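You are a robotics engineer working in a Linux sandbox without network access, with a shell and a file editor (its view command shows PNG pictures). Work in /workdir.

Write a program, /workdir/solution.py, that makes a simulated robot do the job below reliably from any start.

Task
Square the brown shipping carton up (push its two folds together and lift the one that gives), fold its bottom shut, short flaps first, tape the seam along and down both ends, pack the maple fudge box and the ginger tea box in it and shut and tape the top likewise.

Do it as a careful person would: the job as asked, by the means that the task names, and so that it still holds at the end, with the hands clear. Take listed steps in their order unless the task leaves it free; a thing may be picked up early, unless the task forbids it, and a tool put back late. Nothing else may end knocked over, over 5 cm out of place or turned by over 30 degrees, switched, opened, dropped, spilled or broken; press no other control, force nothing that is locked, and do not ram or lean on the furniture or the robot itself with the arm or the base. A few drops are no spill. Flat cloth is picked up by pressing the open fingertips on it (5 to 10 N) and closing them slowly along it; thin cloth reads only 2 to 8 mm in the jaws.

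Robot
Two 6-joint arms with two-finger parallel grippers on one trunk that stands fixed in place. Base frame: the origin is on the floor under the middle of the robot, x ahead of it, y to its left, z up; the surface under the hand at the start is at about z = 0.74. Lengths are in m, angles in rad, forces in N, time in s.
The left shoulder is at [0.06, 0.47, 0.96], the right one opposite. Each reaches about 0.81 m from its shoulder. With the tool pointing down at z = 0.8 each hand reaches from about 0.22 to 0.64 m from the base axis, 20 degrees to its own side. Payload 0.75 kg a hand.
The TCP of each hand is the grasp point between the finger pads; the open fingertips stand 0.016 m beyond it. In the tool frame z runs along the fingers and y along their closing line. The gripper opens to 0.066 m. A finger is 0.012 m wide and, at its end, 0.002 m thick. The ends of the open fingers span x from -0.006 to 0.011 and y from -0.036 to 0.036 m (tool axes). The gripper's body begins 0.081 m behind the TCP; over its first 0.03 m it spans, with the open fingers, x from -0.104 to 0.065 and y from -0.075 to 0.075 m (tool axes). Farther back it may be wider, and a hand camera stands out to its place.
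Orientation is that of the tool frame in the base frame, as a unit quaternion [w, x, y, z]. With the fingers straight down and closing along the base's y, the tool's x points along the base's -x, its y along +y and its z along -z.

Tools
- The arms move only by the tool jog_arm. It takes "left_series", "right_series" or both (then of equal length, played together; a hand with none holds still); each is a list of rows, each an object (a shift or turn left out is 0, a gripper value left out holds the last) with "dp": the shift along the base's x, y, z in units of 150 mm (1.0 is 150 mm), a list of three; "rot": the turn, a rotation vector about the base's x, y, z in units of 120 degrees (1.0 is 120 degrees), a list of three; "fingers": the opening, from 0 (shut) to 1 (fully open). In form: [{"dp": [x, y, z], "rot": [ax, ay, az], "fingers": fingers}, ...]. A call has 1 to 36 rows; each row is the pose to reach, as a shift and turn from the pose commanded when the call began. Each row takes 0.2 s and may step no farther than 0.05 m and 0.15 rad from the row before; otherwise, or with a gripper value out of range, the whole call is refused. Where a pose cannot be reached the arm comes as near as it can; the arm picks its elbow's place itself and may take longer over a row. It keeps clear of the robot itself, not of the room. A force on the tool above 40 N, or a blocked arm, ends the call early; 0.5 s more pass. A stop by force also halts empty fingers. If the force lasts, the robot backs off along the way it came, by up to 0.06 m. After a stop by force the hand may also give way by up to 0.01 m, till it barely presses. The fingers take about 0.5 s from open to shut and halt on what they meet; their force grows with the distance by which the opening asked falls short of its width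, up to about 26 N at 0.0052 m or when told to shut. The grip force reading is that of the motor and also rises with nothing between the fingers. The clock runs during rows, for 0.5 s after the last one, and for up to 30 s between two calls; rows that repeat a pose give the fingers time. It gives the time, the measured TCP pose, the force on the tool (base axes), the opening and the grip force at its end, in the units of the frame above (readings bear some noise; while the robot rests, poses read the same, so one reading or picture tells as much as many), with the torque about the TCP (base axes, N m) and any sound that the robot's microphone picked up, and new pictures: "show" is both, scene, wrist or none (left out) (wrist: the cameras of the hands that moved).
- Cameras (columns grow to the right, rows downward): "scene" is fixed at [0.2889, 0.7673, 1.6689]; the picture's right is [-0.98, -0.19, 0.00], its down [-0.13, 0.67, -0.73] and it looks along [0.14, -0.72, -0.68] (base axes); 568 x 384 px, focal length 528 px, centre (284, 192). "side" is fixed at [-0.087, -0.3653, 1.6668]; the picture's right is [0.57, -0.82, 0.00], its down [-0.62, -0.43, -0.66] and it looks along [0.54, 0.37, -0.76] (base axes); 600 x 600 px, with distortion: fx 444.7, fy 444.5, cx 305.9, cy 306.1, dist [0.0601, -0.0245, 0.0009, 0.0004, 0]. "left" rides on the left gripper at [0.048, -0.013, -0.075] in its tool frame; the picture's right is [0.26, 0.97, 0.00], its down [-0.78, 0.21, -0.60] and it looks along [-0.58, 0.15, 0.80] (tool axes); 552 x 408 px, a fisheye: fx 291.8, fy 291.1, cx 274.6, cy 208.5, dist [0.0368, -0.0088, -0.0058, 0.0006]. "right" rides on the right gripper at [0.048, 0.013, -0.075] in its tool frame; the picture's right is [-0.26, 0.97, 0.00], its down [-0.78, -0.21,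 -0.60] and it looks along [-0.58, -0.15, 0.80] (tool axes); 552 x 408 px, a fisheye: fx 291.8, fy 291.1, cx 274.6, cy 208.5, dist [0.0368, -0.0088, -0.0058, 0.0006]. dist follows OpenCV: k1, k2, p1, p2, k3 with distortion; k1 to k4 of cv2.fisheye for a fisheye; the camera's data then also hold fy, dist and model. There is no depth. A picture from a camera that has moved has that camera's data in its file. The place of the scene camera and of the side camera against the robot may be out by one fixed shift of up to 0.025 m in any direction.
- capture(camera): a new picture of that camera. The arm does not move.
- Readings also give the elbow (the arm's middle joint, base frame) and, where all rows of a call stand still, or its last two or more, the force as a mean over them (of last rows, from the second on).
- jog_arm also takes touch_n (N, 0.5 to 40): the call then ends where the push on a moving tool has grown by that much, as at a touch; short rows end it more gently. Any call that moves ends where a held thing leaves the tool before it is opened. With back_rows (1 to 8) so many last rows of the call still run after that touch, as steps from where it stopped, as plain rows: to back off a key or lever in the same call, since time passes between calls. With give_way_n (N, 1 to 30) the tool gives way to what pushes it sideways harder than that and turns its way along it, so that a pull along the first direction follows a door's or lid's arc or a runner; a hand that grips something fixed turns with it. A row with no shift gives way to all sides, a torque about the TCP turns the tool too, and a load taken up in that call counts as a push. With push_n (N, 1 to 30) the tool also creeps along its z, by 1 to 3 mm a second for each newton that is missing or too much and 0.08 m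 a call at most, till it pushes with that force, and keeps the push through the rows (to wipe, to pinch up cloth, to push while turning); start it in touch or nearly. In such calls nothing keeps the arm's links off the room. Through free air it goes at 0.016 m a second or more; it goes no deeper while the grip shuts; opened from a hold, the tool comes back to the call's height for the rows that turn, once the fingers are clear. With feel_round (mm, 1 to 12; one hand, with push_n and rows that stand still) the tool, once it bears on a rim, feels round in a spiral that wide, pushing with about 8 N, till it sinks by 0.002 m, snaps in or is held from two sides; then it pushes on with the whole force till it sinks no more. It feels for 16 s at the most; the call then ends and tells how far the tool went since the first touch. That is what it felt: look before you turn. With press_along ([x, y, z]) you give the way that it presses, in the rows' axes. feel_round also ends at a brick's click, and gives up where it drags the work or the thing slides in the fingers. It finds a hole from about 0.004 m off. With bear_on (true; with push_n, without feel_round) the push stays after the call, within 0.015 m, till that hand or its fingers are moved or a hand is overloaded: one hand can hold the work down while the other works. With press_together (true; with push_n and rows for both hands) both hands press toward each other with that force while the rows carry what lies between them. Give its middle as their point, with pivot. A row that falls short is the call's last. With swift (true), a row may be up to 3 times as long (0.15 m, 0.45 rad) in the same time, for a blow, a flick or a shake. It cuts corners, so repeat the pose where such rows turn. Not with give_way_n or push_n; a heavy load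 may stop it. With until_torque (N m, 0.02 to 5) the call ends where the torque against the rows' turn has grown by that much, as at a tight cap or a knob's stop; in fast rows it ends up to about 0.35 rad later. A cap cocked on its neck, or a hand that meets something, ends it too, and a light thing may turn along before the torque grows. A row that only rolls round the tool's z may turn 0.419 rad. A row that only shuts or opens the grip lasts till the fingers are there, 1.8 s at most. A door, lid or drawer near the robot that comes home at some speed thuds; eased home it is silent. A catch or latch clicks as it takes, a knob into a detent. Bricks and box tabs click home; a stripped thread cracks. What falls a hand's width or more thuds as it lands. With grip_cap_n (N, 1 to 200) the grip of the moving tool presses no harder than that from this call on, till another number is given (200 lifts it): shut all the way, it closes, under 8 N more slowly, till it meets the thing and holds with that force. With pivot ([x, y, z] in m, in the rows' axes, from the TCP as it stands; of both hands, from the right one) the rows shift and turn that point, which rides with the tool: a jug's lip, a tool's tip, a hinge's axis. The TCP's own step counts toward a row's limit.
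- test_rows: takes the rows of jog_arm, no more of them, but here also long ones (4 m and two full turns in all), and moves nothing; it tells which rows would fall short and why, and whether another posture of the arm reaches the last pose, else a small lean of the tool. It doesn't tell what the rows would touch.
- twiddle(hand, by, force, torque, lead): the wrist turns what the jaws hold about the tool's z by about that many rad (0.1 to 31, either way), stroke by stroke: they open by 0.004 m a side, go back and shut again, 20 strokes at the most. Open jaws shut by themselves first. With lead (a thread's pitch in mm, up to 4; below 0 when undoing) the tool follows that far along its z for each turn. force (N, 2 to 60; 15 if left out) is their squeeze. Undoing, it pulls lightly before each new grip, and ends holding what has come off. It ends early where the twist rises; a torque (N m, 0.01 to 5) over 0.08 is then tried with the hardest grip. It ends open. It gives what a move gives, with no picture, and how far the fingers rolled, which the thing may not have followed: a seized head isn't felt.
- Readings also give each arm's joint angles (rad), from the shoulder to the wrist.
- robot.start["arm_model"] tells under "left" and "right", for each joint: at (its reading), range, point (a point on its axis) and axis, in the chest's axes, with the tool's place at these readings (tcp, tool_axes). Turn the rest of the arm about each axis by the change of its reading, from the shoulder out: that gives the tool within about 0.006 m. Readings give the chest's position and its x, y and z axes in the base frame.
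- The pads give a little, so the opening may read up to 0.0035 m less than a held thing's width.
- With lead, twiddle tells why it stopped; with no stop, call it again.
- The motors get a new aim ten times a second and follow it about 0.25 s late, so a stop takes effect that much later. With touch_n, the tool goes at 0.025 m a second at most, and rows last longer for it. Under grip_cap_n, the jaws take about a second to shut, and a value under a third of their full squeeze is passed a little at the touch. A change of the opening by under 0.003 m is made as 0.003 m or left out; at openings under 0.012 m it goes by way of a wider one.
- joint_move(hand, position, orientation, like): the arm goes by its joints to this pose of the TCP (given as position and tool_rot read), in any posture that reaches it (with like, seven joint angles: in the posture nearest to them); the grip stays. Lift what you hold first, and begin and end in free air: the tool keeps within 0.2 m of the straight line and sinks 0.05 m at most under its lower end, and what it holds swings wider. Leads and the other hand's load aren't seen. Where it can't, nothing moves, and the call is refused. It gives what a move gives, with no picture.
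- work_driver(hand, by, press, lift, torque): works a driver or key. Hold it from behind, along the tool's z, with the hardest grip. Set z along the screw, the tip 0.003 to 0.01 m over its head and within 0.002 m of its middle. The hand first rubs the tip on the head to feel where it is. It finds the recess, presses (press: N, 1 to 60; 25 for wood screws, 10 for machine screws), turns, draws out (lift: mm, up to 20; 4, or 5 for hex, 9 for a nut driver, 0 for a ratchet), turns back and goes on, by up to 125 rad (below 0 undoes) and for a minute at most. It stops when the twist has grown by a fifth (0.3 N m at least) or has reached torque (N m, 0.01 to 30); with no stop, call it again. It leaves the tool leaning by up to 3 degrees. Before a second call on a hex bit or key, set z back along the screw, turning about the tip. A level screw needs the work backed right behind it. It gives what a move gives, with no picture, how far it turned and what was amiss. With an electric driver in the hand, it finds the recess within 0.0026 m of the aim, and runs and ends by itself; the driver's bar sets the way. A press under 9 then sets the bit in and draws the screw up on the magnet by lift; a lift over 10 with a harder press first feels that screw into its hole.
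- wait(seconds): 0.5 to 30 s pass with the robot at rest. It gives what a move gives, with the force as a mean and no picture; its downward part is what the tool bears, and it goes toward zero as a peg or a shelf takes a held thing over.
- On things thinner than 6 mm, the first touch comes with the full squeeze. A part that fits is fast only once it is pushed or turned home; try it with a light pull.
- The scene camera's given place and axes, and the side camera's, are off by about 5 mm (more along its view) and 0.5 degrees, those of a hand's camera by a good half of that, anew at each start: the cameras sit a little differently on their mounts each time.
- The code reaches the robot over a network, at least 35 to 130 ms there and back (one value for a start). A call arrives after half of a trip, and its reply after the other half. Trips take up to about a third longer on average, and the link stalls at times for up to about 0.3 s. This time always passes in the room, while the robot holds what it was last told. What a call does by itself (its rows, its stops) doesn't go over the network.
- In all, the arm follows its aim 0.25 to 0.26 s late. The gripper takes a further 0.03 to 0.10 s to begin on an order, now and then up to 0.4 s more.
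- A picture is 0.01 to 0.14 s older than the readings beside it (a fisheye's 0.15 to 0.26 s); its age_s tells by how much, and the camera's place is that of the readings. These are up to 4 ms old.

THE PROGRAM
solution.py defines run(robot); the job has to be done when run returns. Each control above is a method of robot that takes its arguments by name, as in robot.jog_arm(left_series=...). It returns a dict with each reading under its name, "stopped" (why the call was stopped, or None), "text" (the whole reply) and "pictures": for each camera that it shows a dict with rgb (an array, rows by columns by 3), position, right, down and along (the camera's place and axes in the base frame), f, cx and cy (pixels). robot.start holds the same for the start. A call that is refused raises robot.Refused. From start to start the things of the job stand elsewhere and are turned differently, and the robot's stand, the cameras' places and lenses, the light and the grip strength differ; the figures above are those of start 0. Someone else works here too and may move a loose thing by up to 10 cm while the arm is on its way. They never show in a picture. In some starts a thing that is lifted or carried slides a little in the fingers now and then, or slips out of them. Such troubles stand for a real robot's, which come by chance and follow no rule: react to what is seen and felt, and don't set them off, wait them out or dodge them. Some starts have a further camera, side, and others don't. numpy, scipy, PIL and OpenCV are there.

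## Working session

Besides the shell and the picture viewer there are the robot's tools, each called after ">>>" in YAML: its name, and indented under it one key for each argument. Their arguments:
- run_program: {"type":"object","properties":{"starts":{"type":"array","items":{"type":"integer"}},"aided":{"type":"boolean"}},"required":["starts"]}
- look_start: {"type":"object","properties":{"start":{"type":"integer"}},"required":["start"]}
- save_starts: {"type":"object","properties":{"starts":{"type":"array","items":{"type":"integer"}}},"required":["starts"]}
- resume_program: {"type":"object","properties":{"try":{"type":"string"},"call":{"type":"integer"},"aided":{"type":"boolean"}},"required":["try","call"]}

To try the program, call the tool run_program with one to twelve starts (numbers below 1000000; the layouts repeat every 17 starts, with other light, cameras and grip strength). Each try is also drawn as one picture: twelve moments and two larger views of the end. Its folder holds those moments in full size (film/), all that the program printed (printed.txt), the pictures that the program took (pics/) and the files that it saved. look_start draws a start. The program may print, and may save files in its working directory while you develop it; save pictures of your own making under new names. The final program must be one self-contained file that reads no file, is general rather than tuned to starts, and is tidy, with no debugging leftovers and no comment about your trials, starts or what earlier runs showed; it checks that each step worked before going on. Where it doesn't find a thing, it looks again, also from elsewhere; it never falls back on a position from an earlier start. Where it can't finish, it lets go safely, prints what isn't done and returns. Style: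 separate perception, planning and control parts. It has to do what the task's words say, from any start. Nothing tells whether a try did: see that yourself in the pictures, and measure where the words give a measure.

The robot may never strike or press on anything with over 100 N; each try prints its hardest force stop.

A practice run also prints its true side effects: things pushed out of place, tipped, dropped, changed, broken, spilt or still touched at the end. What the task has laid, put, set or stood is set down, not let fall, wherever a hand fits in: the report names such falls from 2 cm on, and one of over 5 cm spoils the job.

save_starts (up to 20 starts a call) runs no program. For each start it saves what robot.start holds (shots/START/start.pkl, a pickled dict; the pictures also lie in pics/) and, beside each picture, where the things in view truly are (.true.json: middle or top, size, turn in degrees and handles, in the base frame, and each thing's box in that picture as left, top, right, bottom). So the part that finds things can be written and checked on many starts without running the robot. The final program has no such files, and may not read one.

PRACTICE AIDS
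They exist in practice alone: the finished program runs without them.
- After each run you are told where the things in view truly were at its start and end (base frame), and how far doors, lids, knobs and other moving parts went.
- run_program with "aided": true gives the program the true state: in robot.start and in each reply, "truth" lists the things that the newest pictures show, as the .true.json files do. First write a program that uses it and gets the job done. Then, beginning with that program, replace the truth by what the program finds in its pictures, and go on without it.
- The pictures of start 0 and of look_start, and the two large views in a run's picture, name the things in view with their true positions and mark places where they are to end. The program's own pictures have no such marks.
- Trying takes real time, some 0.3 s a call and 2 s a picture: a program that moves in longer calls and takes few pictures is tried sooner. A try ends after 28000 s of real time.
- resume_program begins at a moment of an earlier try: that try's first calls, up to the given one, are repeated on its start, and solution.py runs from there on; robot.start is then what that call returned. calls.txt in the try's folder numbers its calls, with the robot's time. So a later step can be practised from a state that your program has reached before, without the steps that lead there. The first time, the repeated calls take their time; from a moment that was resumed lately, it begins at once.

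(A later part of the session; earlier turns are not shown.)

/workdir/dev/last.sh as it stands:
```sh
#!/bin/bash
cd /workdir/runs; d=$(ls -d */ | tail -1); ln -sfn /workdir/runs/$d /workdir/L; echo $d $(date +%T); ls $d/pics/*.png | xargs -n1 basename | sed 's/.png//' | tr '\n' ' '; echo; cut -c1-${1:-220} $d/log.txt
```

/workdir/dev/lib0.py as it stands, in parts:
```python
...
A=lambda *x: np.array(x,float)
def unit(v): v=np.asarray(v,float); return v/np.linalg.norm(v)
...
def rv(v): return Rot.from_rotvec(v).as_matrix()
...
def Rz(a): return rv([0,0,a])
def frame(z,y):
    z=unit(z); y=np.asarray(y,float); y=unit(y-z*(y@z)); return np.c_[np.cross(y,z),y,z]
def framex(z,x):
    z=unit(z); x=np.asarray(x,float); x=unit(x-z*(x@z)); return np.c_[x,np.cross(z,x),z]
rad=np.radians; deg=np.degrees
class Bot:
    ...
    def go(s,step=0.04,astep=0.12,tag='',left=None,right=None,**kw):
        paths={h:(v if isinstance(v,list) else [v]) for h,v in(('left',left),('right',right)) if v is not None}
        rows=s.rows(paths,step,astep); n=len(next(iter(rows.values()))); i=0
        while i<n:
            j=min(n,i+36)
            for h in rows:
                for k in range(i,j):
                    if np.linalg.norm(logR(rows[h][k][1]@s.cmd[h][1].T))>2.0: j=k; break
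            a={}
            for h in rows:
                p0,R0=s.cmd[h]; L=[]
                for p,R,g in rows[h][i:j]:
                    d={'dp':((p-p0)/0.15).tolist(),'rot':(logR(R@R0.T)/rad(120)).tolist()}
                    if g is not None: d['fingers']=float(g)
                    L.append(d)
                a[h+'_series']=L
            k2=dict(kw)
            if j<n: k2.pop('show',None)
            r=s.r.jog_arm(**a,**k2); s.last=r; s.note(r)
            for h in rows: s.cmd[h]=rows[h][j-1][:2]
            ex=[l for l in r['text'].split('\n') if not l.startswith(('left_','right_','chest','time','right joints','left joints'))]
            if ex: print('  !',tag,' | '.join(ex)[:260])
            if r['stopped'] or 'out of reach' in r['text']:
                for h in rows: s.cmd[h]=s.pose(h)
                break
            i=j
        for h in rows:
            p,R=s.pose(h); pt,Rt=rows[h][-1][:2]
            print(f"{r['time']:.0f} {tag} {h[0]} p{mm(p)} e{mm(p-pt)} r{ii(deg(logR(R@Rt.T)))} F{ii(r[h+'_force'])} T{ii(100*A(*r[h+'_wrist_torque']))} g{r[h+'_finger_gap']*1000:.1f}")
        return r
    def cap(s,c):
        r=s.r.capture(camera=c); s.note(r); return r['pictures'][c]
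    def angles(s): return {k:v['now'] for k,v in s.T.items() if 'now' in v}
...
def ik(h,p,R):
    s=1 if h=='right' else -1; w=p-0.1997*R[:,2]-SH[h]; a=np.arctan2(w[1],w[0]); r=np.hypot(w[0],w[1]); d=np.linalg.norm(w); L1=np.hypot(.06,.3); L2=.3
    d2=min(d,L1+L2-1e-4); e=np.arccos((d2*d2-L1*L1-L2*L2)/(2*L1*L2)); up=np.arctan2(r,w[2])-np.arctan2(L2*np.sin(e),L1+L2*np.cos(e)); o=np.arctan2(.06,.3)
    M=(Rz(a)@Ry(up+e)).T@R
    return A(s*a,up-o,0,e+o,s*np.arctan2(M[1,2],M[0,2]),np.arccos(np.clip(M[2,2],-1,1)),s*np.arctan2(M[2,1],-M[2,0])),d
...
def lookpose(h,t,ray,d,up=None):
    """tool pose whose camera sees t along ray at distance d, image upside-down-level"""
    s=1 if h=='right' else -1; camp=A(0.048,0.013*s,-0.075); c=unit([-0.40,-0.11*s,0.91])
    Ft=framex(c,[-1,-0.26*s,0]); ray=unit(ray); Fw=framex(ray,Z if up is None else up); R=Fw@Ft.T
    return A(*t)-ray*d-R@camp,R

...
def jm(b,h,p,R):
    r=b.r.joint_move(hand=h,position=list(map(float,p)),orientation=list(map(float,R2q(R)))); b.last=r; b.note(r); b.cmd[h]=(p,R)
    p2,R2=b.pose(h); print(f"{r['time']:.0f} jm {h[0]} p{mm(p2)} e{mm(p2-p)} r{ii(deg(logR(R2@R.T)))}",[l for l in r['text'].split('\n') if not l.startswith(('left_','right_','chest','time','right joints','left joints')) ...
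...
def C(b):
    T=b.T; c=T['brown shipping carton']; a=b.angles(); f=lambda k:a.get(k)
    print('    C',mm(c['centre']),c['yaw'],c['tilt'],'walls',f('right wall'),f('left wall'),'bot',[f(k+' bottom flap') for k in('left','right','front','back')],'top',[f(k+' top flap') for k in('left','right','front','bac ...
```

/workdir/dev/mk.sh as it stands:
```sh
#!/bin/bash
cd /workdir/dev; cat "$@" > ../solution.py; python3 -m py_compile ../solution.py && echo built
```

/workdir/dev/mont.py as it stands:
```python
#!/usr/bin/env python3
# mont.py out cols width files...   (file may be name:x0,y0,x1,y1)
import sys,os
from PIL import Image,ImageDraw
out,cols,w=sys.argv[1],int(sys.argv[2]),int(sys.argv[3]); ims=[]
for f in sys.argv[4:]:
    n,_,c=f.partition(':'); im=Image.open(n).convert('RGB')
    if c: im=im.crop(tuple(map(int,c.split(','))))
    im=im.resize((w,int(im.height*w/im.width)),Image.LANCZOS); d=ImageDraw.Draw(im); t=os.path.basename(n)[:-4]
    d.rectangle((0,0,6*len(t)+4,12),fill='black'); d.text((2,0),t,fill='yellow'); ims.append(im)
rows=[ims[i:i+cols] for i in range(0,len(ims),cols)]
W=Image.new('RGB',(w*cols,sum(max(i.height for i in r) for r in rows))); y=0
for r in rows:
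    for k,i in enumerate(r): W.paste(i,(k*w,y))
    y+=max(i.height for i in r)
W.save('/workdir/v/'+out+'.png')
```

>>> run_program:
  starts: [15]
  aided: true

```text
start 15: the program ran to its end; ended at 60 s after 24 calls; force stops 1, the hardest at 40 N; side effects: parcel tray was pushed out of place; picture: runs/008_start15/film.png
truly, at the start (base frame, m): brown shipping carton middle [0.356, -0.097, 0.742], turned -87.0 degrees; maple fudge box middle [0.416, 0.182, 0.78], turned 87.0 degrees; brown shipping carton inside top [0.311, -0.099, 0.818], turned -87.0 degrees; ginger tea box middle [0.533, 0.176, 0.779], turned 87.0 degrees; brown shipping carton left bottom flap middle [0.269, -0.066, 0.748], turned to 0.0 degrees (shut 90.0, open 0.0); brown shipping carton front bottom flap middle [0.267, -0.101, 0.742], turned to 0.0 degrees (shut 90.0, open 0.0); brown shipping carton left wall middle [0.354, -0.061, 0.748], turned to 2.0 degrees (shut 90.0, open 0.0); brown shipping carton back bottom flap middle [0.274, -0.251, 0.751], turned to 0.0 degrees (shut 90.0, open 0.0); brown shipping carton left top flap middle [0.439, -0.057, 0.748], turned to 0.0 degrees (shut 90.0, open 0.0); brown shipping carton back wall middle [0.363, -0.246, 0.751], turned to 178.0 degrees (shut 90.0, open 0.0); brown shipping carton front top flap middle [0.444, -0.092, 0.742], turned to 0.0 degrees (shut 90.0, open 0.0); brown shipping carton right bottom flap middle [0.28, -0.285, 0.744], turned to -0.0 degrees (shut 90.0, open 0.0); brown shipping carton right wall middle [0.364, -0.282, 0.744], turned to 2.0 degrees (shut 90.0, open 0.0); treat tray middle [0.478, 0.179, 0.745], turned 87.0 degrees; brown shipping carton back top flap middle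 [0.452, -0.242, 0.751], turned to 0.0 degrees (shut 90.0, open 0.0); brown shipping carton right top flap middle [0.449, -0.277, 0.744], turned to -0.0 degrees (shut 90.0, open 0.0)
truly, at the end (base frame, m): brown shipping carton middle [0.366, -0.089, 0.742], turned -82.0 degrees; maple fudge box middle [0.421, 0.335, 0.78], turned 80.0 degrees; brown shipping carton inside top [0.322, -0.095, 0.819], turned -82.0 degrees; ginger tea box middle [0.536, 0.315, 0.779], turned 80.0 degrees; brown shipping carton left wall middle [0.362, -0.055, 0.748], turned to 2.0 degrees (shut 90.0, open 0.0); brown shipping carton left top flap middle [0.446, -0.043, 0.748], turned to 0.2 degrees (shut 90.0, open 0.0); brown shipping carton left bottom flap middle [0.277, -0.066, 0.748], turned to 0.2 degrees (shut 90.0, open 0.0); brown shipping carton front top flap middle [0.454, -0.078, 0.742], turned to -0.0 degrees (shut 90.0, open 0.0); brown shipping carton front bottom flap middle [0.278, -0.101, 0.742], turned to -0.0 degrees (shut 90.0, open 0.0); brown shipping carton right wall middle [0.391, -0.273, 0.744], turned to 2.0 degrees (shut 90.0, open 0.0); brown shipping carton back wall middle [0.386, -0.238, 0.751], turned to 178.0 degrees (shut 90.0, open 0.0); brown shipping carton right top flap middle [0.475, -0.262, 0.744], turned to 0.0 degrees (shut 90.0, open 0.0); brown shipping carton right bottom flap middle [0.307, -0.284, 0.744], turned to 0.0 degrees (shut 90.0, open 0.0); brown shipping carton back top flap middle [0.474, -0.226, 0.751], turned to 0.4 degrees (shut 90.0, open 0.0); brown shipping carton back bottom flap middle [0.298, -0.25, 0.751], turned to 0.4 degrees (shut 90.0, open 0.0); red tape gun middle [0.434, -0.557, 0.769], turned 2.0 degrees
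truly, parts that move: brown shipping carton left bottom flap turns from 90 (shut) to 0 (open) degrees: 0 at the start, 0 to 0.2 on the way, 0.2 at the end; brown shipping carton front bottom flap turns from 90 (shut) to 0 (open) degrees: 0 at the start, 0 to 0 on the way, -0 at the end; brown shipping carton left wall turns from 90 (shut) to 0 (open) degrees: 2 at the start, 2 to 2 on the way, 2 at the end; brown shipping carton back bottom flap turns from 90 (shut) to 0 (open) degrees: 0 at the start, 0 to 0.4 on the way, 0.4 at the end; brown shipping carton left top flap turns from 90 (shut) to 0 (open) degrees: 0 at the start, 0 to 0.2 on the way, 0.2 at the end; brown shipping carton back wall turns from 90 (shut) to 0 (open) degrees: 178 at the start, 178 to 178 on the way, 178 at the end; brown shipping carton front top flap turns from 90 (shut) to 0 (open) degrees: 0 at the start, 0 to 0 on the way, -0 at the end; brown shipping carton right bottom flap turns from 90 (shut) to 0 (open) degrees: -0 at the start, -0 to -0 on the way, 0 at the end
```

```bash
/workdir/dev/last.sh
```

```text
008_start15/ 11:12:47
000_left 000_right 000_scene 000_side 005_left 005_scene 012_left 012_right 012_scene 013_left 013_right 013_scene 014_side 015_scene 016_scene 017_scene 018_scene 019_scene 020_scene 021_scene 022_scene 024_scene 
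2 jm l p(344,188,857) e(-1,0,-1) r(0,0,0) 
4 jm r p(349,-399,944) e(-1,1,-6) r(0,1,0) 
6  l p(345,188,758) e(0,1,2) r(0,0,0) F(-3,5,13) T(13,-3,13) g25.3
7  l p(347,188,759) e(2,0,-1) r(0,0,-1) F(3,0,5) T(-15,-7,-23) g3.1
11  l p(343,342,759) e(-2,-16,-2) r(0,0,-4) F(2,-9,6) T(6,17,-32) g4.0
{'name': 'treat tray', 'centre': [0.476, 0.323, 0.745], 'size': [0.21, 0.27, 0.011], 'yaw': 81.0, 'tilt': 0, 'foot_top_z': [0.74, 0.751]}
13  l p(339,359,867) e(-6,1,-11) r(0,2,0) F(0,-1,-2) T(-7,-7,0) g26.0
[[-0.9986 -0.0401 -0.0336]
 [-0.0523  0.765   0.6419]
 [ 0.      0.6428 -0.766 ]]
20  l p(345,49,825) e(-3,4,-7) r(1,1,0) F(-2,2,1) T(1,-2,11) g52.8
20  r p(372,-363,852) e(0,-1,-2) r(0,0,0) F(1,1,2) T(-9,0,-2) g66.0
  !  stops so far: 1, the hardest at 40 N | stopped in row 9 (left hand): the force on the tool passed its limit at 40 N (the readings are from after the stop); the commanded pose is now the measured one
23  l p(348,48,760) e(-1,3,10) r(-1,-1,-1) F(-2,4,6) T(6,-15,16) g52.4
23  r p(368,-363,773) e(-4,0,5) r(0,1,-1) F(-3,-2,9) T(-35,9,-6) g64.7
    C (356,-97,742) -87.0 0 walls 2.0 2.0 bot [0.0, -0.0, 0.0, 0.0] top [0.0, -0.0, 0.0, 0.0]
  !  stops so far: 1, the hardest at 40 N
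26  l p(359,30,760) e(10,4,9) r(-1,0,1) F(-6,10,13) T(7,-19,25) g51.3
26  r p(375,-355,773) e(5,-21,3) r(-1,1,-4) F(-10,-17,23) T(-93,39,-7) g65.8
    C (356,-97,742) -87.0 0 walls 2.0 2.0 bot [0.0, -0.0, 0.0, 0.0] top [0.0, -0.0, 0.0, 0.0]
  !  stops so far: 1, the hardest at 40 N
27  r p(369,-334,780) e(-2,-1,-9) r(-1,1,0) F(1,-2,-2) T(-4,-6,-5) g66.0
    C (355,-91,743) -88.0 1 walls 2.0 2.0 bot [0.0, -0.0, 0.0, 0.0] top [0.0, -0.0, 0.0, 0.0]
  !  stops so far: 1, the hardest at 40 N
29  r p(371,-331,800) e(1,-2,-5) r(-1,0,0) F(2,-1,-4) T(-7,-5,-4) g66.0
    C (356,-89,749) -87.0 4 walls 2.0 2.0 bot [0.0, -0.0, 0.0, 0.0] top [0.0, -0.0, 0.0, 0.0]
  !  stops so far: 1, the hardest at 40 N
30  r p(370,-322,824) e(0,-6,-8) r(-1,0,-1) F(2,-2,-2) T(-11,-7,-4) g66.0
    C (356,-88,758) -87.0 9 walls 2.0 2.0 bot [0.0, -0.0, 0.0, 0.0] top [0.0, -0.0, 0.0, 0.0]
  !  stops so far: 1, the hardest at 40 N
32  r p(366,-301,845) e(-2,-6,-10) r(-1,1,0) F(0,-1,-2) T(-6,-7,-2) g66.0
    C (356,-87,769) -87.0 14 walls 2.0 2.0 bot [0.0, -0.0, 0.0, 0.0] top [0.0, -0.0, 0.0, 0.0]
  !  stops so far: 1, the hardest at 40 N
34  r p(364,-270,862) e(-3,-4,-8) r(-1,1,0) F(1,-2,-2) T(10,6,5) g66.0
    C (356,-84,779) -87.0 20 walls 2.0 2.0 bot [0.0, -0.0, 0.0, 0.0] top [0.0, -0.0, 0.0, 0.0]
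  !  stops so far: 1, the hardest at 40 N
36  r p(366,-240,869) e(1,-8,-8) r(-1,1,0) F(-1,-5,0) T(6,3,7) g66.0
    C (357,-81,788) -87.0 25 walls 2.0 2.0 bot [0.0, -0.0, 0.0, 0.0] top [0.0, -0.0, 0.0, 0.0]
  !  stops so far: 1, the hardest at 40 N
38  r p(390,-235,876) e(27,-40,1) r(-1,-3,-3) F(-1,-24,11) T(5,22,66) g66.0
    C (363,-78,790) -83.0 26 walls 2.0 2.0 bot [0.0, -0.0, 0.0, 0.0] top [0.0, -0.0, 0.0, 0.0]
  !  stops so far: 2, the hardest at 40 N | stopped in row 5 (right hand): the arm was blocked (hand on something outside); the commanded pose is now the measured one
39  r p(401,-234,876) e(39,-65,3) r(-2,-4,-4) F(1,0,0) T(6,-4,-4) g66.0
    C (365,-77,790) -82.0 26 walls 2.0 2.0 bot [0.0, -0.0, 0.0, 0.0] top [0.0, -0.0, 0.0, 0.0]
  !  stops so far: 2, the hardest at 40 N
41  r p(400,-262,878) e(-3,2,1) r(0,0,0) F(-2,-1,0) T(-1,-5,-10) g66.0
    C (366,-80,783) -82.0 22 walls 2.0 2.0 bot [0.0, -0.0, 0.0, 0.0] top [0.0, -0.0, 0.0, 0.0]
  !  stops so far: 2, the hardest at 40 N
43  r p(402,-313,919) e(-4,1,-7) r(0,1,0) F(0,1,-3) T(2,-7,-8) g66.0
    C (366,-89,742) -82.0 0 walls 2.0 2.0 bot [0.2, 0.0, -0.0, 0.4] top [0.2, 0.0, -0.0, 0.4]
    C (366,-89,742) -82.0 0 walls 2.0 2.0 bot [0.2, 0.0, -0.0, 0.4] top [0.2, 0.0, -0.0, 0.4]
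    C (366,-89,742) -82.0 0 walls 2.0 2.0 bot [0.2, 0.0, -0.0, 0.4] top [0.2, 0.0, -0.0, 0.4]
    C (366,-89,742) -82.0 0 walls 2.0 2.0 bot [0.2, 0.0, -0.0, 0.4] top [0.2, 0.0, -0.0, 0.4]
```

```bash
cd /workdir/L/pics; c=:60,80,400,384; /workdir/dev/mont.py a 3 480 013_scene.png$c 018_scene.png$c 021_scene.png$c 012_left.png 012_right.png 013_right.png
```

```text
(no output)
```

View /workdir/v/a.png

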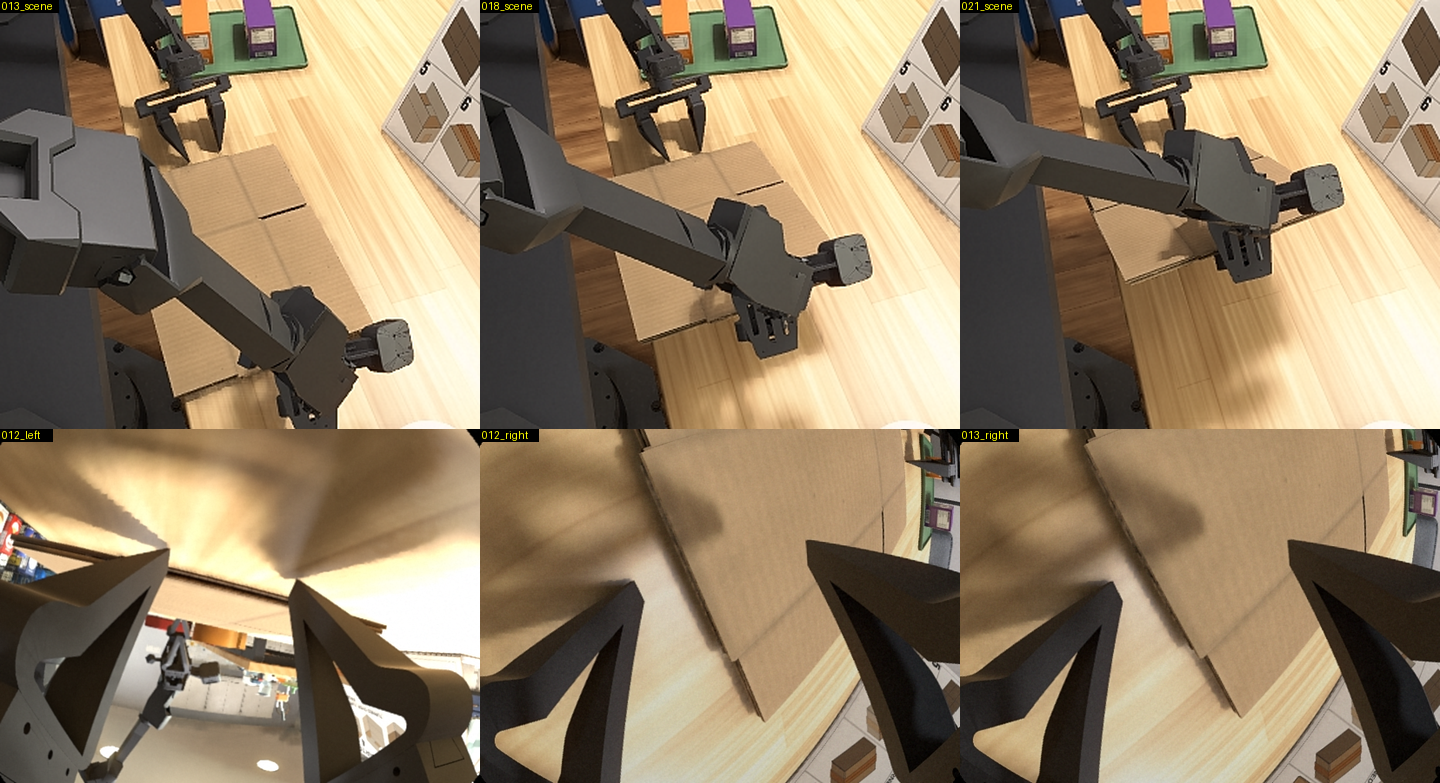

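```bash
cd /workdir/dev && sed -i "s/'right joints','left joints'))\]/'right joints','left joints','stops so far'))]/; s/' | '.join(ex)\[:260\]/' | '.join(ex).replace('the force on the tool changed by as much as was asked; the commanded pose now lies on the row\\\\'s line, as far along as the tool got','touch').replace('approached as far as the arm can','').replace('(1 is at the shoulder)','')[:200]/" lib0.py && cat >> lib0.py <<'E'
def corners(R,gap): return np.array([[x,s*(gap/2+0.003),0.016] for x in(-0.006,0.011) for s in(-1,1)])@R.T
def place(p,R,gap,u):
    """TCP so that lowest tip corner is at p's z and the foremost (along u) corner is at p along u"""
    c=corners(R,gap); return p-u*(c@u).max()-Z*c[:,2].min()
E
cat > e7.py <<'E'
def run(robot):
    b=Bot(robot)
    jm(b,'left',A(0.35,0.1,0.9),frame(-Z,[0,1,0])); jm(b,'right',A(0.35,-0.4,0.95),frame(-Z,[0,1,0]))
    for ll,lr in((30,-5),(8,8),(0,0)):
        b.cap('scene')
        t=b.T['brown shipping carton']; c=A(*t['centre']); c[2]=0.74; y=rad(t['yaw']); u=A(np.cos(y),np.sin(y),0); v=A(-u[1],u[0],0)
        Lf=c-0.11*u; Rf=c+0.26*u
        RL=framex(u*np.sin(rad(ll))-Z*np.cos(rad(ll)),-u); RR=framex(-u*np.sin(rad(lr))-Z*np.cos(rad(lr)),u)
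        pl=place(Lf,RL,0.03,u); pr=place(Rf,RR,0.03,-u)
        b.go(left=(pl-0.012*u+0.03*Z,RL,0.5),right=(pr+0.012*u+0.03*Z,RR,0.5))
        b.go(left=(pl-0.012*u-0.001*Z,RL),right=(pr+0.012*u-0.003*Z,RR),step=0.005)
        for d,h in((0.004,0),(0.010,0),(0.010,0.012),(0.016,0.014),(0.022,0.016),(0.022,0.03)):
            b.go(left=(pl+d*u,RL),right=(pr-d*u+h*Z,RR),step=0.003); C(b)
        b.cap('left'); b.cap('right'); b.cap('scene')
        if b.angles()['left wall']>10: break
        b.go(left=(pl+0.01*u,RL),right=(pr-0.01*u,RR),step=0.005)
        b.go(left=[(pl-0.015*u,RL),(pl-0.015*u+0.06*Z,RL)],right=[(pr+0.015*u,RR),(pr+0.015*u+0.06*Z,RR)],step=0.01)
E
./mk.sh lib0.py e7.py; sed -n 6,10p ../L/calls.txt
```

```text
built
6 13.4 s jog_arm
7 17.9 s jog_arm
8 20.4 s jog_arm
9 23.1 s jog_arm
10 25.9 s jog_arm
```

>>> resume_program:
  try: "008_start15"
  call: 6
  aided: true

```text
start 15: the program ran to its end; ended at 70 s after 44 calls; force stops 1, the hardest at 40 N; side effects: parcel tray was pushed out of place; picture: runs/009_start15/film.png
truly, at the start (base frame, m): brown shipping carton middle [0.356, -0.097, 0.742], turned -87.0 degrees; maple fudge box middle [0.416, 0.182, 0.78], turned 87.0 degrees; brown shipping carton inside top [0.311, -0.099, 0.818], turned -87.0 degrees; ginger tea box middle [0.533, 0.176, 0.779], turned 87.0 degrees; brown shipping carton left bottom flap middle [0.269, -0.066, 0.748], turned to 0.0 degrees (shut 90.0, open 0.0); brown shipping carton front bottom flap middle [0.267, -0.101, 0.742], turned to 0.0 degrees (shut 90.0, open 0.0); brown shipping carton left wall middle [0.354, -0.061, 0.748], turned to 2.0 degrees (shut 90.0, open 0.0); brown shipping carton back bottom flap middle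 [0.274, -0.251, 0.751], turned to 0.0 degrees (shut 90.0, open 0.0); brown shipping carton left top flap middle [0.439, -0.057, 0.748], turned to 0.0 degrees (shut 90.0, open 0.0); brown shipping carton back wall middle [0.363, -0.246, 0.751], turned to 178.0 degrees (shut 90.0, open 0.0); brown shipping carton front top flap middle [0.444, -0.092, 0.742], turned to 0.0 degrees (shut 90.0, open 0.0); brown shipping carton right bottom flap middle [0.28, -0.285, 0.744], turned to -0.0 degrees (shut 90.0, open 0.0); brown shipping carton right wall middle [0.364, -0.282, 0.744], turned to 2.0 degrees (shut 90.0, open 0.0); treat tray middle [0.478, 0.179, 0.745], turned 87.0 degrees; brown shipping carton back top flap middle [0.452, -0.242, 0.751], turned to 0.0 degrees (shut 90.0, open 0.0); brown shipping carton right top flap middle [0.449, -0.277, 0.744], turned to -0.0 degrees (shut 90.0, open 0.0)
truly, at the end (base frame, m): brown shipping carton middle [0.373, -0.105, 0.742], turned -87.0 degrees; maple fudge box middle [0.421, 0.335, 0.78], turned 80.0 degrees; brown shipping carton inside top [0.329, -0.107, 0.818], turned -87.0 degrees; ginger tea box middle [0.536, 0.315, 0.779], turned 80.0 degrees; brown shipping carton left wall middle [0.372, -0.07, 0.748], turned to 2.0 degrees (shut 90.0, open 0.0); brown shipping carton right wall middle [0.382, -0.29, 0.744], turned to 2.0 degrees (shut 90.0, open 0.0); brown shipping carton left bottom flap middle [0.287, -0.074, 0.748], turned to 0.0 degrees (shut 90.0, open 0.0); brown shipping carton right bottom flap middle [0.297, -0.294, 0.744], turned to -0.0 degrees (shut 90.0, open 0.0); brown shipping carton back wall middle [0.38, -0.255, 0.751], turned to 178.0 degrees (shut 90.0, open 0.0); brown shipping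 carton left top flap middle [0.457, -0.066, 0.748], turned to 0.0 degrees (shut 90.0, open 0.0); brown shipping carton right top flap middle [0.467, -0.286, 0.744], turned to -0.0 degrees (shut 90.0, open 0.0); brown shipping carton front bottom flap middle [0.285, -0.109, 0.742], turned to 0.0 degrees (shut 90.0, open 0.0); brown shipping carton back bottom flap middle [0.292, -0.259, 0.751], turned to 0.0 degrees (shut 90.0, open 0.0); brown shipping carton back top flap middle [0.469, -0.251, 0.751], turned to 0.0 degrees (shut 90.0, open 0.0); brown shipping carton front top flap middle [0.462, -0.101, 0.742], turned to 0.0 degrees (shut 90.0, open 0.0); red tape gun middle [0.434, -0.557, 0.769], turned 2.0 degrees
truly, parts that move: brown shipping carton left bottom flap turns from 90 (shut) to 0 (open) degrees: 0 at the start, 0 to 0 on the way, 0 at the end; brown shipping carton front bottom flap turns from 90 (shut) to 0 (open) degrees: 0 at the start, 0 to 0 on the way, 0 at the end; brown shipping carton left wall turns from 90 (shut) to 0 (open) degrees: 2 at the start, 2 to 8.2 on the way, 2 at the end; brown shipping carton back bottom flap turns from 90 (shut) to 0 (open) degrees: 0 at the start, 0 to 0 on the way, 0 at the end; brown shipping carton left top flap turns from 90 (shut) to 0 (open) degrees: 0 at the start, 0 to 0 on the way, 0 at the end; brown shipping carton back wall turns from 90 (shut) to 0 (open) degrees: 178 at the start, 171.8 to 178 on the way, 178 at the end; brown shipping carton front top flap turns from 90 (shut) to 0 (open) degrees: 0 at the start, 0 to 0 on the way, 0 at the end; brown shipping carton right bottom flap turns from 90 (shut) to 0 (open) degrees: -0 at the start, -0 to -0 on the way, -0 at the end
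```

```bash
/workdir/dev/last.sh | sed 's/ bot .*//'
```

```text
009_start15/ 11:25:37
012_scene 023_left 024_right 025_scene 028_scene 039_left 040_right 041_scene 044_scene 055_left 056_right 057_scene 
15 jm l p(347,104,893) e(-3,4,-7) r(1,1,0) 
16 jm r p(348,-400,944) e(-2,0,-6) r(0,1,0) 
19  l p(344,42,783) e(-5,4,-6) r(1,1,0) F(-1,2,1) T(-2,-11,3) g33.0
19  r p(371,-375,785) e(1,-2,-1) r(0,0,-1) F(0,0,0) T(-1,6,-2) g33.0
21  l p(344,42,754) e(-5,4,-4) r(1,1,0) F(-2,6,6) T(12,-2,3) g32.6
21  r p(370,-374,756) e(0,-1,2) r(0,0,0) F(-3,-1,14) T(0,-4,-4) g32.1
23  l p(353,32,754) e(3,10,-6) r(1,1,1) F(-4,7,7) T(12,-16,16) g32.8
23  r p(370,-373,756) e(1,-16,0) r(-1,0,-3) F(-4,-10,12) T(-8,-27,-18) g32.8
    C (356,-97,742) -87.0 0 walls 2.0 2.0
24  l p(352,24,754) e(2,7,-6) r(1,1,1) F(-2,3,1) T(-5,-4,6) g33.0
24  r p(370,-372,756) e(1,-20,0) r(-1,0,-4) F(-4,-12,14) T(-13,-25,-22) g32.8
    C (356,-101,742) -87.0 0 walls 2.0 2.0
26  l p(352,23,754) e(2,7,-6) r(1,0,0) F(-2,8,7) T(7,-11,4) g32.8
26  r p(364,-365,757) e(-6,-14,-11) r(-1,2,0) F(1,-6,-4) T(0,-11,22) g33.0
    C (354,-101,742) -88.0 0 walls 2.0 2.0
27  l p(353,23,753) e(3,13,-6) r(1,1,0) F(-6,15,10) T(14,-13,1) g32.1
27  r p(363,-365,758) e(-6,-20,-12) r(-2,2,0) F(-1,-9,-3) T(3,-11,23) g33.0
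    C (354,-101,743) -88.0 0 walls 2.0 2.0
28  l p(358,21,754) e(7,17,-6) r(1,0,0) F(-8,20,15) T(-3,23,-28) g33.4
28  r p(362,-367,760) e(-7,-28,-13) r(-2,3,-1) F(0,-16,-3) T(-2,-27,29) g33.0
    C (356,-102,743) -89.0 1 walls 2.0 2.0
30  l p(359,21,754) e(8,17,-6) r(1,0,0) F(-7,18,13) T(-1,22,-28) g33.2
30  r p(363,-367,773) e(-5,-27,-13) r(-2,3,-1) F(0,-14,-2) T(-2,-13,36) g33.0
    C (357,-103,747) -89.0 3 walls 2.0 2.0
32  l p(359,22,754) e(9,6,-5) r(0,1,1) F(3,1,7) T(-5,16,-10) g32.6
32  r p(371,-365,756) e(1,-14,0) r(-1,1,0) F(1,-8,10) T(-2,36,19) g33.0
35  l p(345,46,801) e(-4,5,-18) r(2,1,0) F(1,-2,-2) T(-5,-3,4) g33.0
35  r p(364,-379,808) e(-7,-3,-9) r(-1,2,0) F(1,0,-3) T(-2,-9,7) g33.0
36  l p(348,36,781) e(-4,6,-6) r(1,1,0) F(-2,3,0) T(-5,-3,0) g33.0
36  r p(373,-379,786) e(-1,0,-1) r(0,1,0) F(0,0,1) T(-4,6,0) g33.0
38  l p(350,36,754) e(-2,6,-3) r(1,0,0) F(-2,5,6) T(14,-4,4) g33.0
38  r p(372,-379,757) e(-2,0,3) r(0,1,0) F(-4,-1,15) T(-17,-11,-4) g31.9
40  l p(358,26,754) e(5,11,-4) r(1,1,2) F(-5,11,10) T(21,-17,19) g32.8
40  r p(372,-378,757) e(0,-14,0) r(0,1,-2) F(-5,-9,12) T(-24,-20,-18) g32.3
    C (359,-100,742) -87.0 0 walls 2.0 2.0
41  l p(360,22,754) e(7,13,-4) r(1,1,2) F(-3,10,9) T(16,-12,18) g32.8
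41  r p(373,-378,757) e(0,-20,0) r(0,1,-4) F(-4,-12,14) T(-28,-9,-19) g32.6
    C (359,-104,742) -87.0 0 walls 2.0 2.0
43  l p(360,21,754) e(7,13,-4) r(1,0,1) F(-4,11,10) T(15,-14,5) g32.3
43  r p(366,-370,760) e(-6,-12,-9) r(-1,2,0) F(1,-5,-2) T(-3,-11,12) g33.0
    C (360,-104,743) -88.0 0 walls 2.0 2.0
44  l p(361,21,754) e(8,19,-4) r(2,1,1) F(-10,21,18) T(34,-14,3) g31.7
44  r p(367,-370,761) e(-5,-18,-10) r(-1,2,-1) F(1,-10,-2) T(-3,-4,16) g33.0
    C (360,-104,743) -88.0 1 walls 2.0 2.0
  !  stopped in row 3 (left hand): the force on the tool passed its limit at 40 N (the readings are from after the stop); the commanded pose is now the measured one
45  l p(362,20,754) e(8,24,-3) r(3,1,2) F(-2,5,7) T(11,-18,7) g32.3
45  r p(368,-370,762) e(-4,-25,-12) r(-1,2,-1) F(0,0,1) T(-1,-9,0) g33.0
    C (360,-105,742) -88.0 0 walls 2.0 2.0
48  l p(371,18,754) e(17,22,-3) r(2,0,1) F(-3,18,3) T(24,10,-24) g29.5
48  r p(372,-370,779) e(0,-24,-8) r(-1,1,-1) F(0,-14,-2) T(-15,-5,22) g33.0
    C (367,-107,742) -88.0 0 walls 8.1 8.2
51  l p(370,21,753) e(17,13,-4) r(1,0,1) F(4,4,5) T(8,12,-13) g29.0
51  r p(379,-369,762) e(6,-11,4) r(0,-1,0) F(1,-9,9) T(-11,24,25) g33.0
53  l p(350,34,805) e(-2,1,-13) r(1,1,-1) F(-1,0,-1) T(-6,0,3) g29.5
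53  r p(370,-382,811) e(-4,0,-6) r(0,1,0) F(0,0,-2) T(0,-10,-3) g33.0
54  l p(361,25,790) e(1,0,4) r(0,0,0) F(-2,4,1) T(-10,-1,-1) g33.4
54  r p(379,-381,787) e(-3,-1,1) r(0,0,0) F(-2,-1,1) T(3,6,3) g33.0
56  l p(362,25,760) e(2,0,5) r(0,0,0) F(-1,2,2) T(3,7,-2) g33.4
56  r p(382,-381,756) e(0,0,3) r(0,0,0) F(-2,0,9) T(-9,23,-1) g33.2
58  l p(366,15,757) e(5,6,1) r(0,0,0) F(-4,9,3) T(-3,3,-11) g33.7
58  r p(381,-374,756) e(1,-9,0) r(0,0,0) F(-2,-6,3) T(8,-8,10) g33.0
    C (367,-108,742) -87.0 0 walls 2.0 2.0
59  l p(370,14,757) e(9,11,1) r(1,0,0) F(-5,14,5) T(3,10,-15) g33.7
59  r p(382,-374,756) e(1,-16,0) r(0,0,0) F(-2,-10,1) T(2,-10,21) g33.0
    C (370,-109,742) -87.0 0 walls 2.0 2.0
61  l p(371,14,757) e(9,11,1) r(1,0,0) F(-5,12,4) T(5,9,-16) g33.7
61  r p(378,-374,760) e(-3,-16,-8) r(-1,1,0) F(0,-8,-3) T(-2,-12,21) g33.0
    C (369,-109,743) -88.0 1 walls 2.0 2.0
62  l p(376,13,757) e(14,16,1) r(1,0,0) F(-7,18,7) T(4,16,-28) g33.7
62  r p(378,-375,761) e(-2,-22,-9) r(-1,2,0) F(0,-14,-2) T(2,-4,30) g33.0
    C (373,-110,743) -89.0 1 walls 2.0 2.1
63  l p(381,13,757) e(19,22,1) r(2,0,0) F(-7,22,10) T(9,18,-31) g33.9
63  r p(379,-376,762) e(-1,-29,-10) r(-2,2,-1) F(-1,-17,-3) T(-3,-22,34) g33.0
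    C (377,-111,744) -89.0 1 walls 2.1 2.1
65  l p(382,13,757) e(19,22,1) r(2,0,0) F(-7,20,9) T(7,16,-34) g33.7
65  r p(380,-375,777) e(0,-28,-9) r(-2,1,-1) F(0,-16,-2) T(0,-9,33) g33.0
    C (378,-111,748) -89.0 3 walls 2.1 2.1
67  l p(381,15,757) e(19,12,1) r(1,-1,0) F(4,3,8) T(10,19,-14) g33.0
67  r p(385,-374,758) e(5,-16,2) r(-1,0,0) F(0,-10,2) T(-11,5,25) g33.0
70  l p(360,32,802) e(0,4,-14) r(1,1,0) F(-1,0,-1) T(-7,-9,2) g33.4
70  r p(378,-384,810) e(-3,-1,-7) r(0,1,0) F(0,2,-2) T(8,-10,-4) g33.0
```

```bash
cd /workdir/dev
cat > e8.py <<'E'
def run(robot):
    b=Bot(robot); rng=np.random.default_rng(1); D=[]; S=[]
    for h,s in(('left',1),('right',-1)): jm(b,h,A(0.35,0.3*s,1.0),frame(-Z,[0,1,0]))
    for i in range(70):
        P={}
        for h,s in(('left',1),('right',-1)):
            while 1:
                if i%3==0: p=A(rng.uniform(.28,.5),s*rng.uniform(.12,.45),rng.uniform(.92,1.08)); R=Rz(-s*rng.uniform(0,1))@rv(rng.normal(size=3)*0.25+A(0,-0.3,0))@frame(-Z,[0,1,0])
                else: k=0.02 if i%3==1 else 0.006; p=b.cmd[h][0]+rng.normal(size=3)*k; R=rv(rng.normal(size=3)*k*3)@b.cmd[h][1]
                q,d=ik(h,p,R)
                if 0.25<d<0.58 and q[5]>0.5 and q[5]<2 and abs(q[4])<1.2 and p[2]>0.9: break
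            P[h]=(p,R)
        r=b.go(**P,step=0.03 if i%3==0 else 0.006,astep=0.1 if i%3==0 else 0.03)
        D.append((P,{k:v for k,v in r.items() if k not in('pictures','truth')}))
    t=b.T['back wall']; c=(A(*t['centre'])+A(*b.T['left wall']['centre']))/2
    for h,s in(('left',1),('right',-1)): jm(b,h,A(0.3,0.5*s,1.0),frame(-Z,[0,1,0]))
    for h,s in(('left',1),('right',-1)):
        n=0
        while n<8:
            ray=unit([rng.uniform(-.2,.6),-s*rng.uniform(0,1.2),-1]); p,R=lookpose(h,c,ray,rng.uniform(.33,.42),up=Rz(rng.uniform(-1,1))@A(1,-s*0.5,0))
            q,d=ik(h,p,R)
            if not(0.25<d<0.58 and 0.4<q[5]<2 and abs(q[4])<1.3 and abs(q[6])<2.5 and p[2]>0.9): continue
            n+=1; b.go(**{h:(p,R)}); r=robot.wait(seconds=0.6); pic=b.cap(h); S.append((h,{k:v for k,v in r.items() if k not in('pictures','truth')},pic))
        jm(b,h,A(0.3,0.5*s,1.0),frame(-Z,[0,1,0]))
    F={k:b.cap(k) for k in('scene','side')}
    pickle.dump((D,S,F,b.T),open('id.pkl','wb'))
E
./mk.sh lib0.py e8.py
```

```text
built
```

>>> run_program:
  starts: [16,13,4]
  aided: true

```text
start 16: the program ran to its end; ended at 197 s after 126 calls; force stops 0; side effects: none; picture: runs/010_start16/film.png
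truly, at the start (base frame, m): brown shipping carton middle [0.444, -0.032, 0.742], turned -85.0 degrees; maple fudge box middle [0.521, 0.216, 0.78], turned 174.0 degrees; brown shipping carton inside top [0.399, -0.036, 0.818], turned -85.0 degrees; ginger tea box middle [0.533, 0.332, 0.779], turned 174.0 degrees; brown shipping carton left bottom flap middle [0.356, -0.005, 0.748], turned to 0.0 degrees (shut 90.0, open 0.0); brown shipping carton front bottom flap middle [0.355, -0.04, 0.742], turned to 0.0 degrees (shut 90.0, open 0.0); brown shipping carton back bottom flap middle [0.368, -0.19, 0.751], turned to 0.0 degrees (shut 90.0, open 0.0); brown shipping carton left wall middle [0.441, 0.003, 0.748], turned to 2.0 degrees (shut 90.0, open 0.0); brown shipping carton back wall middle [0.457, -0.182, 0.751], turned to 178.0 degrees (shut 90.0, open 0.0); brown shipping carton left top flap middle [0.525, 0.01, 0.748], turned to 0.0 degrees (shut 90.0, open 0.0); brown shipping carton front top flap middle [0.532, -0.025, 0.742], turned to 0.0 degrees (shut 90.0, open 0.0); brown shipping carton back top flap middle [0.545, -0.174, 0.751], turned to 0.0 degrees (shut 90.0, open 0.0)
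truly, at the end (base frame, m): brown shipping carton middle [0.444, -0.032, 0.742], turned -85.0 degrees; maple fudge box middle [0.521, 0.216, 0.78], turned 174.0 degrees; brown shipping carton inside top [0.399, -0.036, 0.818], turned -85.0 degrees; ginger tea box middle [0.533, 0.332, 0.779], turned 174.0 degrees; red tape gun middle [0.472, -0.442, 0.769], turned -2.0 degrees; brown shipping carton right bottom flap middle [0.375, -0.224, 0.744], turned to -0.0 degrees (shut 90.0, open 0.0); brown shipping carton back bottom flap middle [0.368, -0.19, 0.751], turned to 0.0 degrees (shut 90.0, open 0.0); treat tray middle [0.527, 0.277, 0.745], turned 174.0 degrees; brown shipping carton back wall middle [0.457, -0.182, 0.751], turned to 178.0 degrees (shut 90.0, open 0.0)
truly, parts that move: brown shipping carton left bottom flap turns from 90 (shut) to 0 (open) degrees: 0 at the start, 0 to 0 on the way, 0 at the end; brown shipping carton front bottom flap turns from 90 (shut) to 0 (open) degrees: 0 at the start, 0 to 0 on the way, 0 at the end; brown shipping carton back bottom flap turns from 90 (shut) to 0 (open) degrees: 0 at the start, 0 to 0 on the way, 0 at the end; brown shipping carton left wall turns from 90 (shut) to 0 (open) degrees: 2 at the start, 2 to 2 on the way, 2 at the end; brown shipping carton back wall turns from 90 (shut) to 0 (open) degrees: 178 at the start, 178 to 178 on the way, 178 at the end; brown shipping carton left top flap turns from 90 (shut) to 0 (open) degrees: 0 at the start, 0 to 0 on the way, 0 at the end; brown shipping carton front top flap turns from 90 (shut) to 0 (open) degrees: 0 at the start, 0 to 0 on the way, 0 at the end; brown shipping carton back top flap turns from 90 (shut) to 0 (open) degrees: 0 at the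 start, 0 to 0 on the way, 0 at the end

start 13: the program ran to its end; ended at 205 s after 126 calls; force stops 0; side effects: none; picture: runs/010_start13/film.png
truly, at the start (base frame, m): maple fudge box middle [0.535, 0.144, 0.78], turned -147.0 degrees; brown shipping carton inside top [0.386, -0.143, 0.818], turned -59.0 degrees; ginger tea box middle [0.471, 0.242, 0.779], turned -147.0 degrees; brown shipping carton left bottom flap middle [0.334, -0.134, 0.748], turned to 0.0 degrees (shut 90.0, open 0.0); brown shipping carton front bottom flap middle [0.348, -0.166, 0.742], turned to 0.0 degrees (shut 90.0, open 0.0); brown shipping carton left wall middle [0.407, -0.09, 0.748], turned to 2.0 degrees (shut 90.0, open 0.0); brown shipping carton left top flap middle [0.48, -0.047, 0.748], turned to 0.0 degrees (shut 90.0, open 0.0); brown shipping carton back bottom flap middle [0.425, -0.295, 0.751], turned to 0.0 degrees (shut 90.0, open 0.0); brown shipping carton front top flap middle [0.501, -0.075, 0.742], turned to 0.0 degrees (shut 90.0, open 0.0); brown shipping carton back wall middle [0.502, -0.249, 0.751], turned to 178.0 degrees (shut 90.0, open 0.0); brown shipping carton right bottom flap middle [0.447, -0.323, 0.744], turned to -0.0 degrees (shut 90.0, open 0.0)
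truly, at the end (base frame, m): brown shipping carton middle [0.425, -0.12, 0.742], turned -59.0 degrees; maple fudge box middle [0.535, 0.144, 0.78], turned -147.0 degrees; brown shipping carton inside top [0.386, -0.143, 0.818], turned -59.0 degrees; ginger tea box middle [0.471, 0.242, 0.779], turned -147.0 degrees; red tape gun middle [0.491, -0.559, 0.769], turned -16.0 degrees; brown shipping carton right bottom flap middle [0.447, -0.323, 0.744], turned to -0.0 degrees (shut 90.0, open 0.0); brown shipping carton back bottom flap middle [0.425, -0.295, 0.751], turned to 0.0 degrees (shut 90.0, open 0.0); brown shipping carton right wall middle [0.52, -0.279, 0.744], turned to 2.0 degrees (shut 90.0, open 0.0); brown shipping carton back wall middle [0.502, -0.249, 0.751], turned to 178.0 degrees (shut 90.0, open 0.0); brown shipping carton front bottom flap middle [0.348, -0.166, 0.742], turned to 0.0 degrees (shut 90.0, open 0.0); brown shipping carton left bottom flap middle [0.334, -0.134, 0.748], turned to 0.0 degrees (shut 90.0, open 0.0); treat tray middle [0.501, 0.196, 0.745], turned -147.0 degrees
truly, parts that move: brown shipping carton left bottom flap turns from 90 (shut) to 0 (open) degrees: 0 at the start, 0 to 0 on the way, 0 at the end; brown shipping carton front bottom flap turns from 90 (shut) to 0 (open) degrees: 0 at the start, 0 to 0 on the way, 0 at the end; brown shipping carton left wall turns from 90 (shut) to 0 (open) degrees: 2 at the start, 2 to 2 on the way, 2 at the end; brown shipping carton left top flap turns from 90 (shut) to 0 (open) degrees: 0 at the start, 0 to 0 on the way, 0 at the end; brown shipping carton back bottom flap turns from 90 (shut) to 0 (open) degrees: 0 at the start, 0 to 0 on the way, 0 at the end; brown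 shipping carton front top flap turns from 90 (shut) to 0 (open) degrees: 0 at the start, 0 to 0 on the way, 0 at the end; brown shipping carton back wall turns from 90 (shut) to 0 (open) degrees: 178 at the start, 178 to 178 on the way, 178 at the end; brown shipping carton right bottom flap turns from 90 (shut) to 0 (open) degrees: -0 at the start, -0 to -0 on the way, -0 at the end

start 4: the program ran to its end; ended at 201 s after 126 calls; force stops 0; side effects: none; picture: runs/010_start4/film.png
truly, at the start (base frame, m): brown shipping carton middle [0.447, -0.125, 0.742], turned -91.0 degrees; maple fudge box middle [0.535, 0.16, 0.78], turned -136.0 degrees; brown shipping carton inside top [0.403, -0.124, 0.818], turned -91.0 degrees; ginger tea box middle [0.454, 0.244, 0.779], turned -136.0 degrees; treat tray middle [0.492, 0.204, 0.745], turned -136.0 degrees; brown shipping carton back bottom flap middle [0.355, -0.273, 0.751], turned to 0.0 degrees (shut 90.0, open 0.0); brown shipping carton front bottom flap middle [0.359, -0.123, 0.742], turned to 0.0 degrees (shut 90.0, open 0.0); brown shipping carton left bottom flap middle [0.363, -0.088, 0.748], turned to 0.0 degrees (shut 90.0, open 0.0); brown shipping carton right bottom flap middle [0.358, -0.308, 0.744], turned to -0.0 degrees (shut 90.0, open 0.0); brown shipping carton back wall middle [0.444, -0.275, 0.751], turned to 178.0 degrees (shut 90.0, open 0.0); brown shipping carton left wall middle [0.448, -0.09, 0.748], turned to 2.0 degrees (shut 90.0, open 0.0); brown shipping carton right wall middle [0.443, -0.311, 0.744], turned to 2.0 degrees (shut 90.0, open 0.0); brown shipping carton left top flap middle [0.533, -0.092, 0.748], turned to 0.0 degrees (shut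 90.0, open 0.0); brown shipping carton back top flap middle [0.532, -0.277, 0.751], turned to 0.0 degrees (shut 90.0, open 0.0); brown shipping carton front top flap middle [0.536, -0.128, 0.742], turned to 0.0 degrees (shut 90.0, open 0.0); brown shipping carton right top flap middle [0.528, -0.312, 0.744], turned to -0.0 degrees (shut 90.0, open 0.0)
truly, at the end (base frame, m): brown shipping carton middle [0.447, -0.125, 0.742], turned -91.0 degrees; maple fudge box middle [0.535, 0.16, 0.78], turned -136.0 degrees; brown shipping carton inside top [0.403, -0.124, 0.818], turned -91.0 degrees; ginger tea box middle [0.454, 0.244, 0.779], turned -136.0 degrees; red tape gun middle [0.457, -0.556, 0.769], turned -12.0 degrees; brown shipping carton right bottom flap middle [0.358, -0.308, 0.744], turned to -0.0 degrees (shut 90.0, open 0.0); brown shipping carton back bottom flap middle [0.355, -0.273, 0.751], turned to 0.0 degrees (shut 90.0, open 0.0); brown shipping carton right wall middle [0.443, -0.311, 0.744], turned to 2.0 degrees (shut 90.0, open 0.0); brown shipping carton back wall middle [0.444, -0.275, 0.751], turned to 178.0 degrees (shut 90.0, open 0.0); brown shipping carton right top flap middle [0.528, -0.312, 0.744], turned to -0.0 degrees (shut 90.0, open 0.0); brown shipping carton back top flap middle [0.532, -0.277, 0.751], turned to 0.0 degrees (shut 90.0, open 0.0); treat tray middle [0.492, 0.204, 0.745], turned -136.0 degrees
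truly, parts that move: brown shipping carton back bottom flap turns from 90 (shut) to 0 (open) degrees: 0 at the start, 0 to 0 on the way, 0 at the end; brown shipping carton front bottom flap turns from 90 (shut) to 0 (open) degrees: 0 at the start, 0 to 0 on the way, 0 at the end; brown shipping carton left bottom flap turns from 90 (shut) to 0 (open) degrees: 0 at the start, 0 to 0 on the way, 0 at the end; brown shipping carton right bottom flap turns from 90 (shut) to 0 (open) degrees: -0 at the start, -0 to -0 on the way, -0 at the end; brown shipping carton back wall turns from 90 (shut) to 0 (open) degrees: 178 at the start, 178 to 178 on the way, 178 at the end; brown shipping carton left wall turns from 90 (shut) to 0 (open) degrees: 2 at the start, 2 to 2 on the way, 2 at the end; brown shipping carton right wall turns from 90 (shut) to 0 (open) degrees: 2 at the start, 2 to 2 on the way, 2 at the end; brown shipping carton left top flap turns from 90 (shut) to 0 (open) degrees: 0 at the start, 0 to 0 on the way, 0 at the end
```

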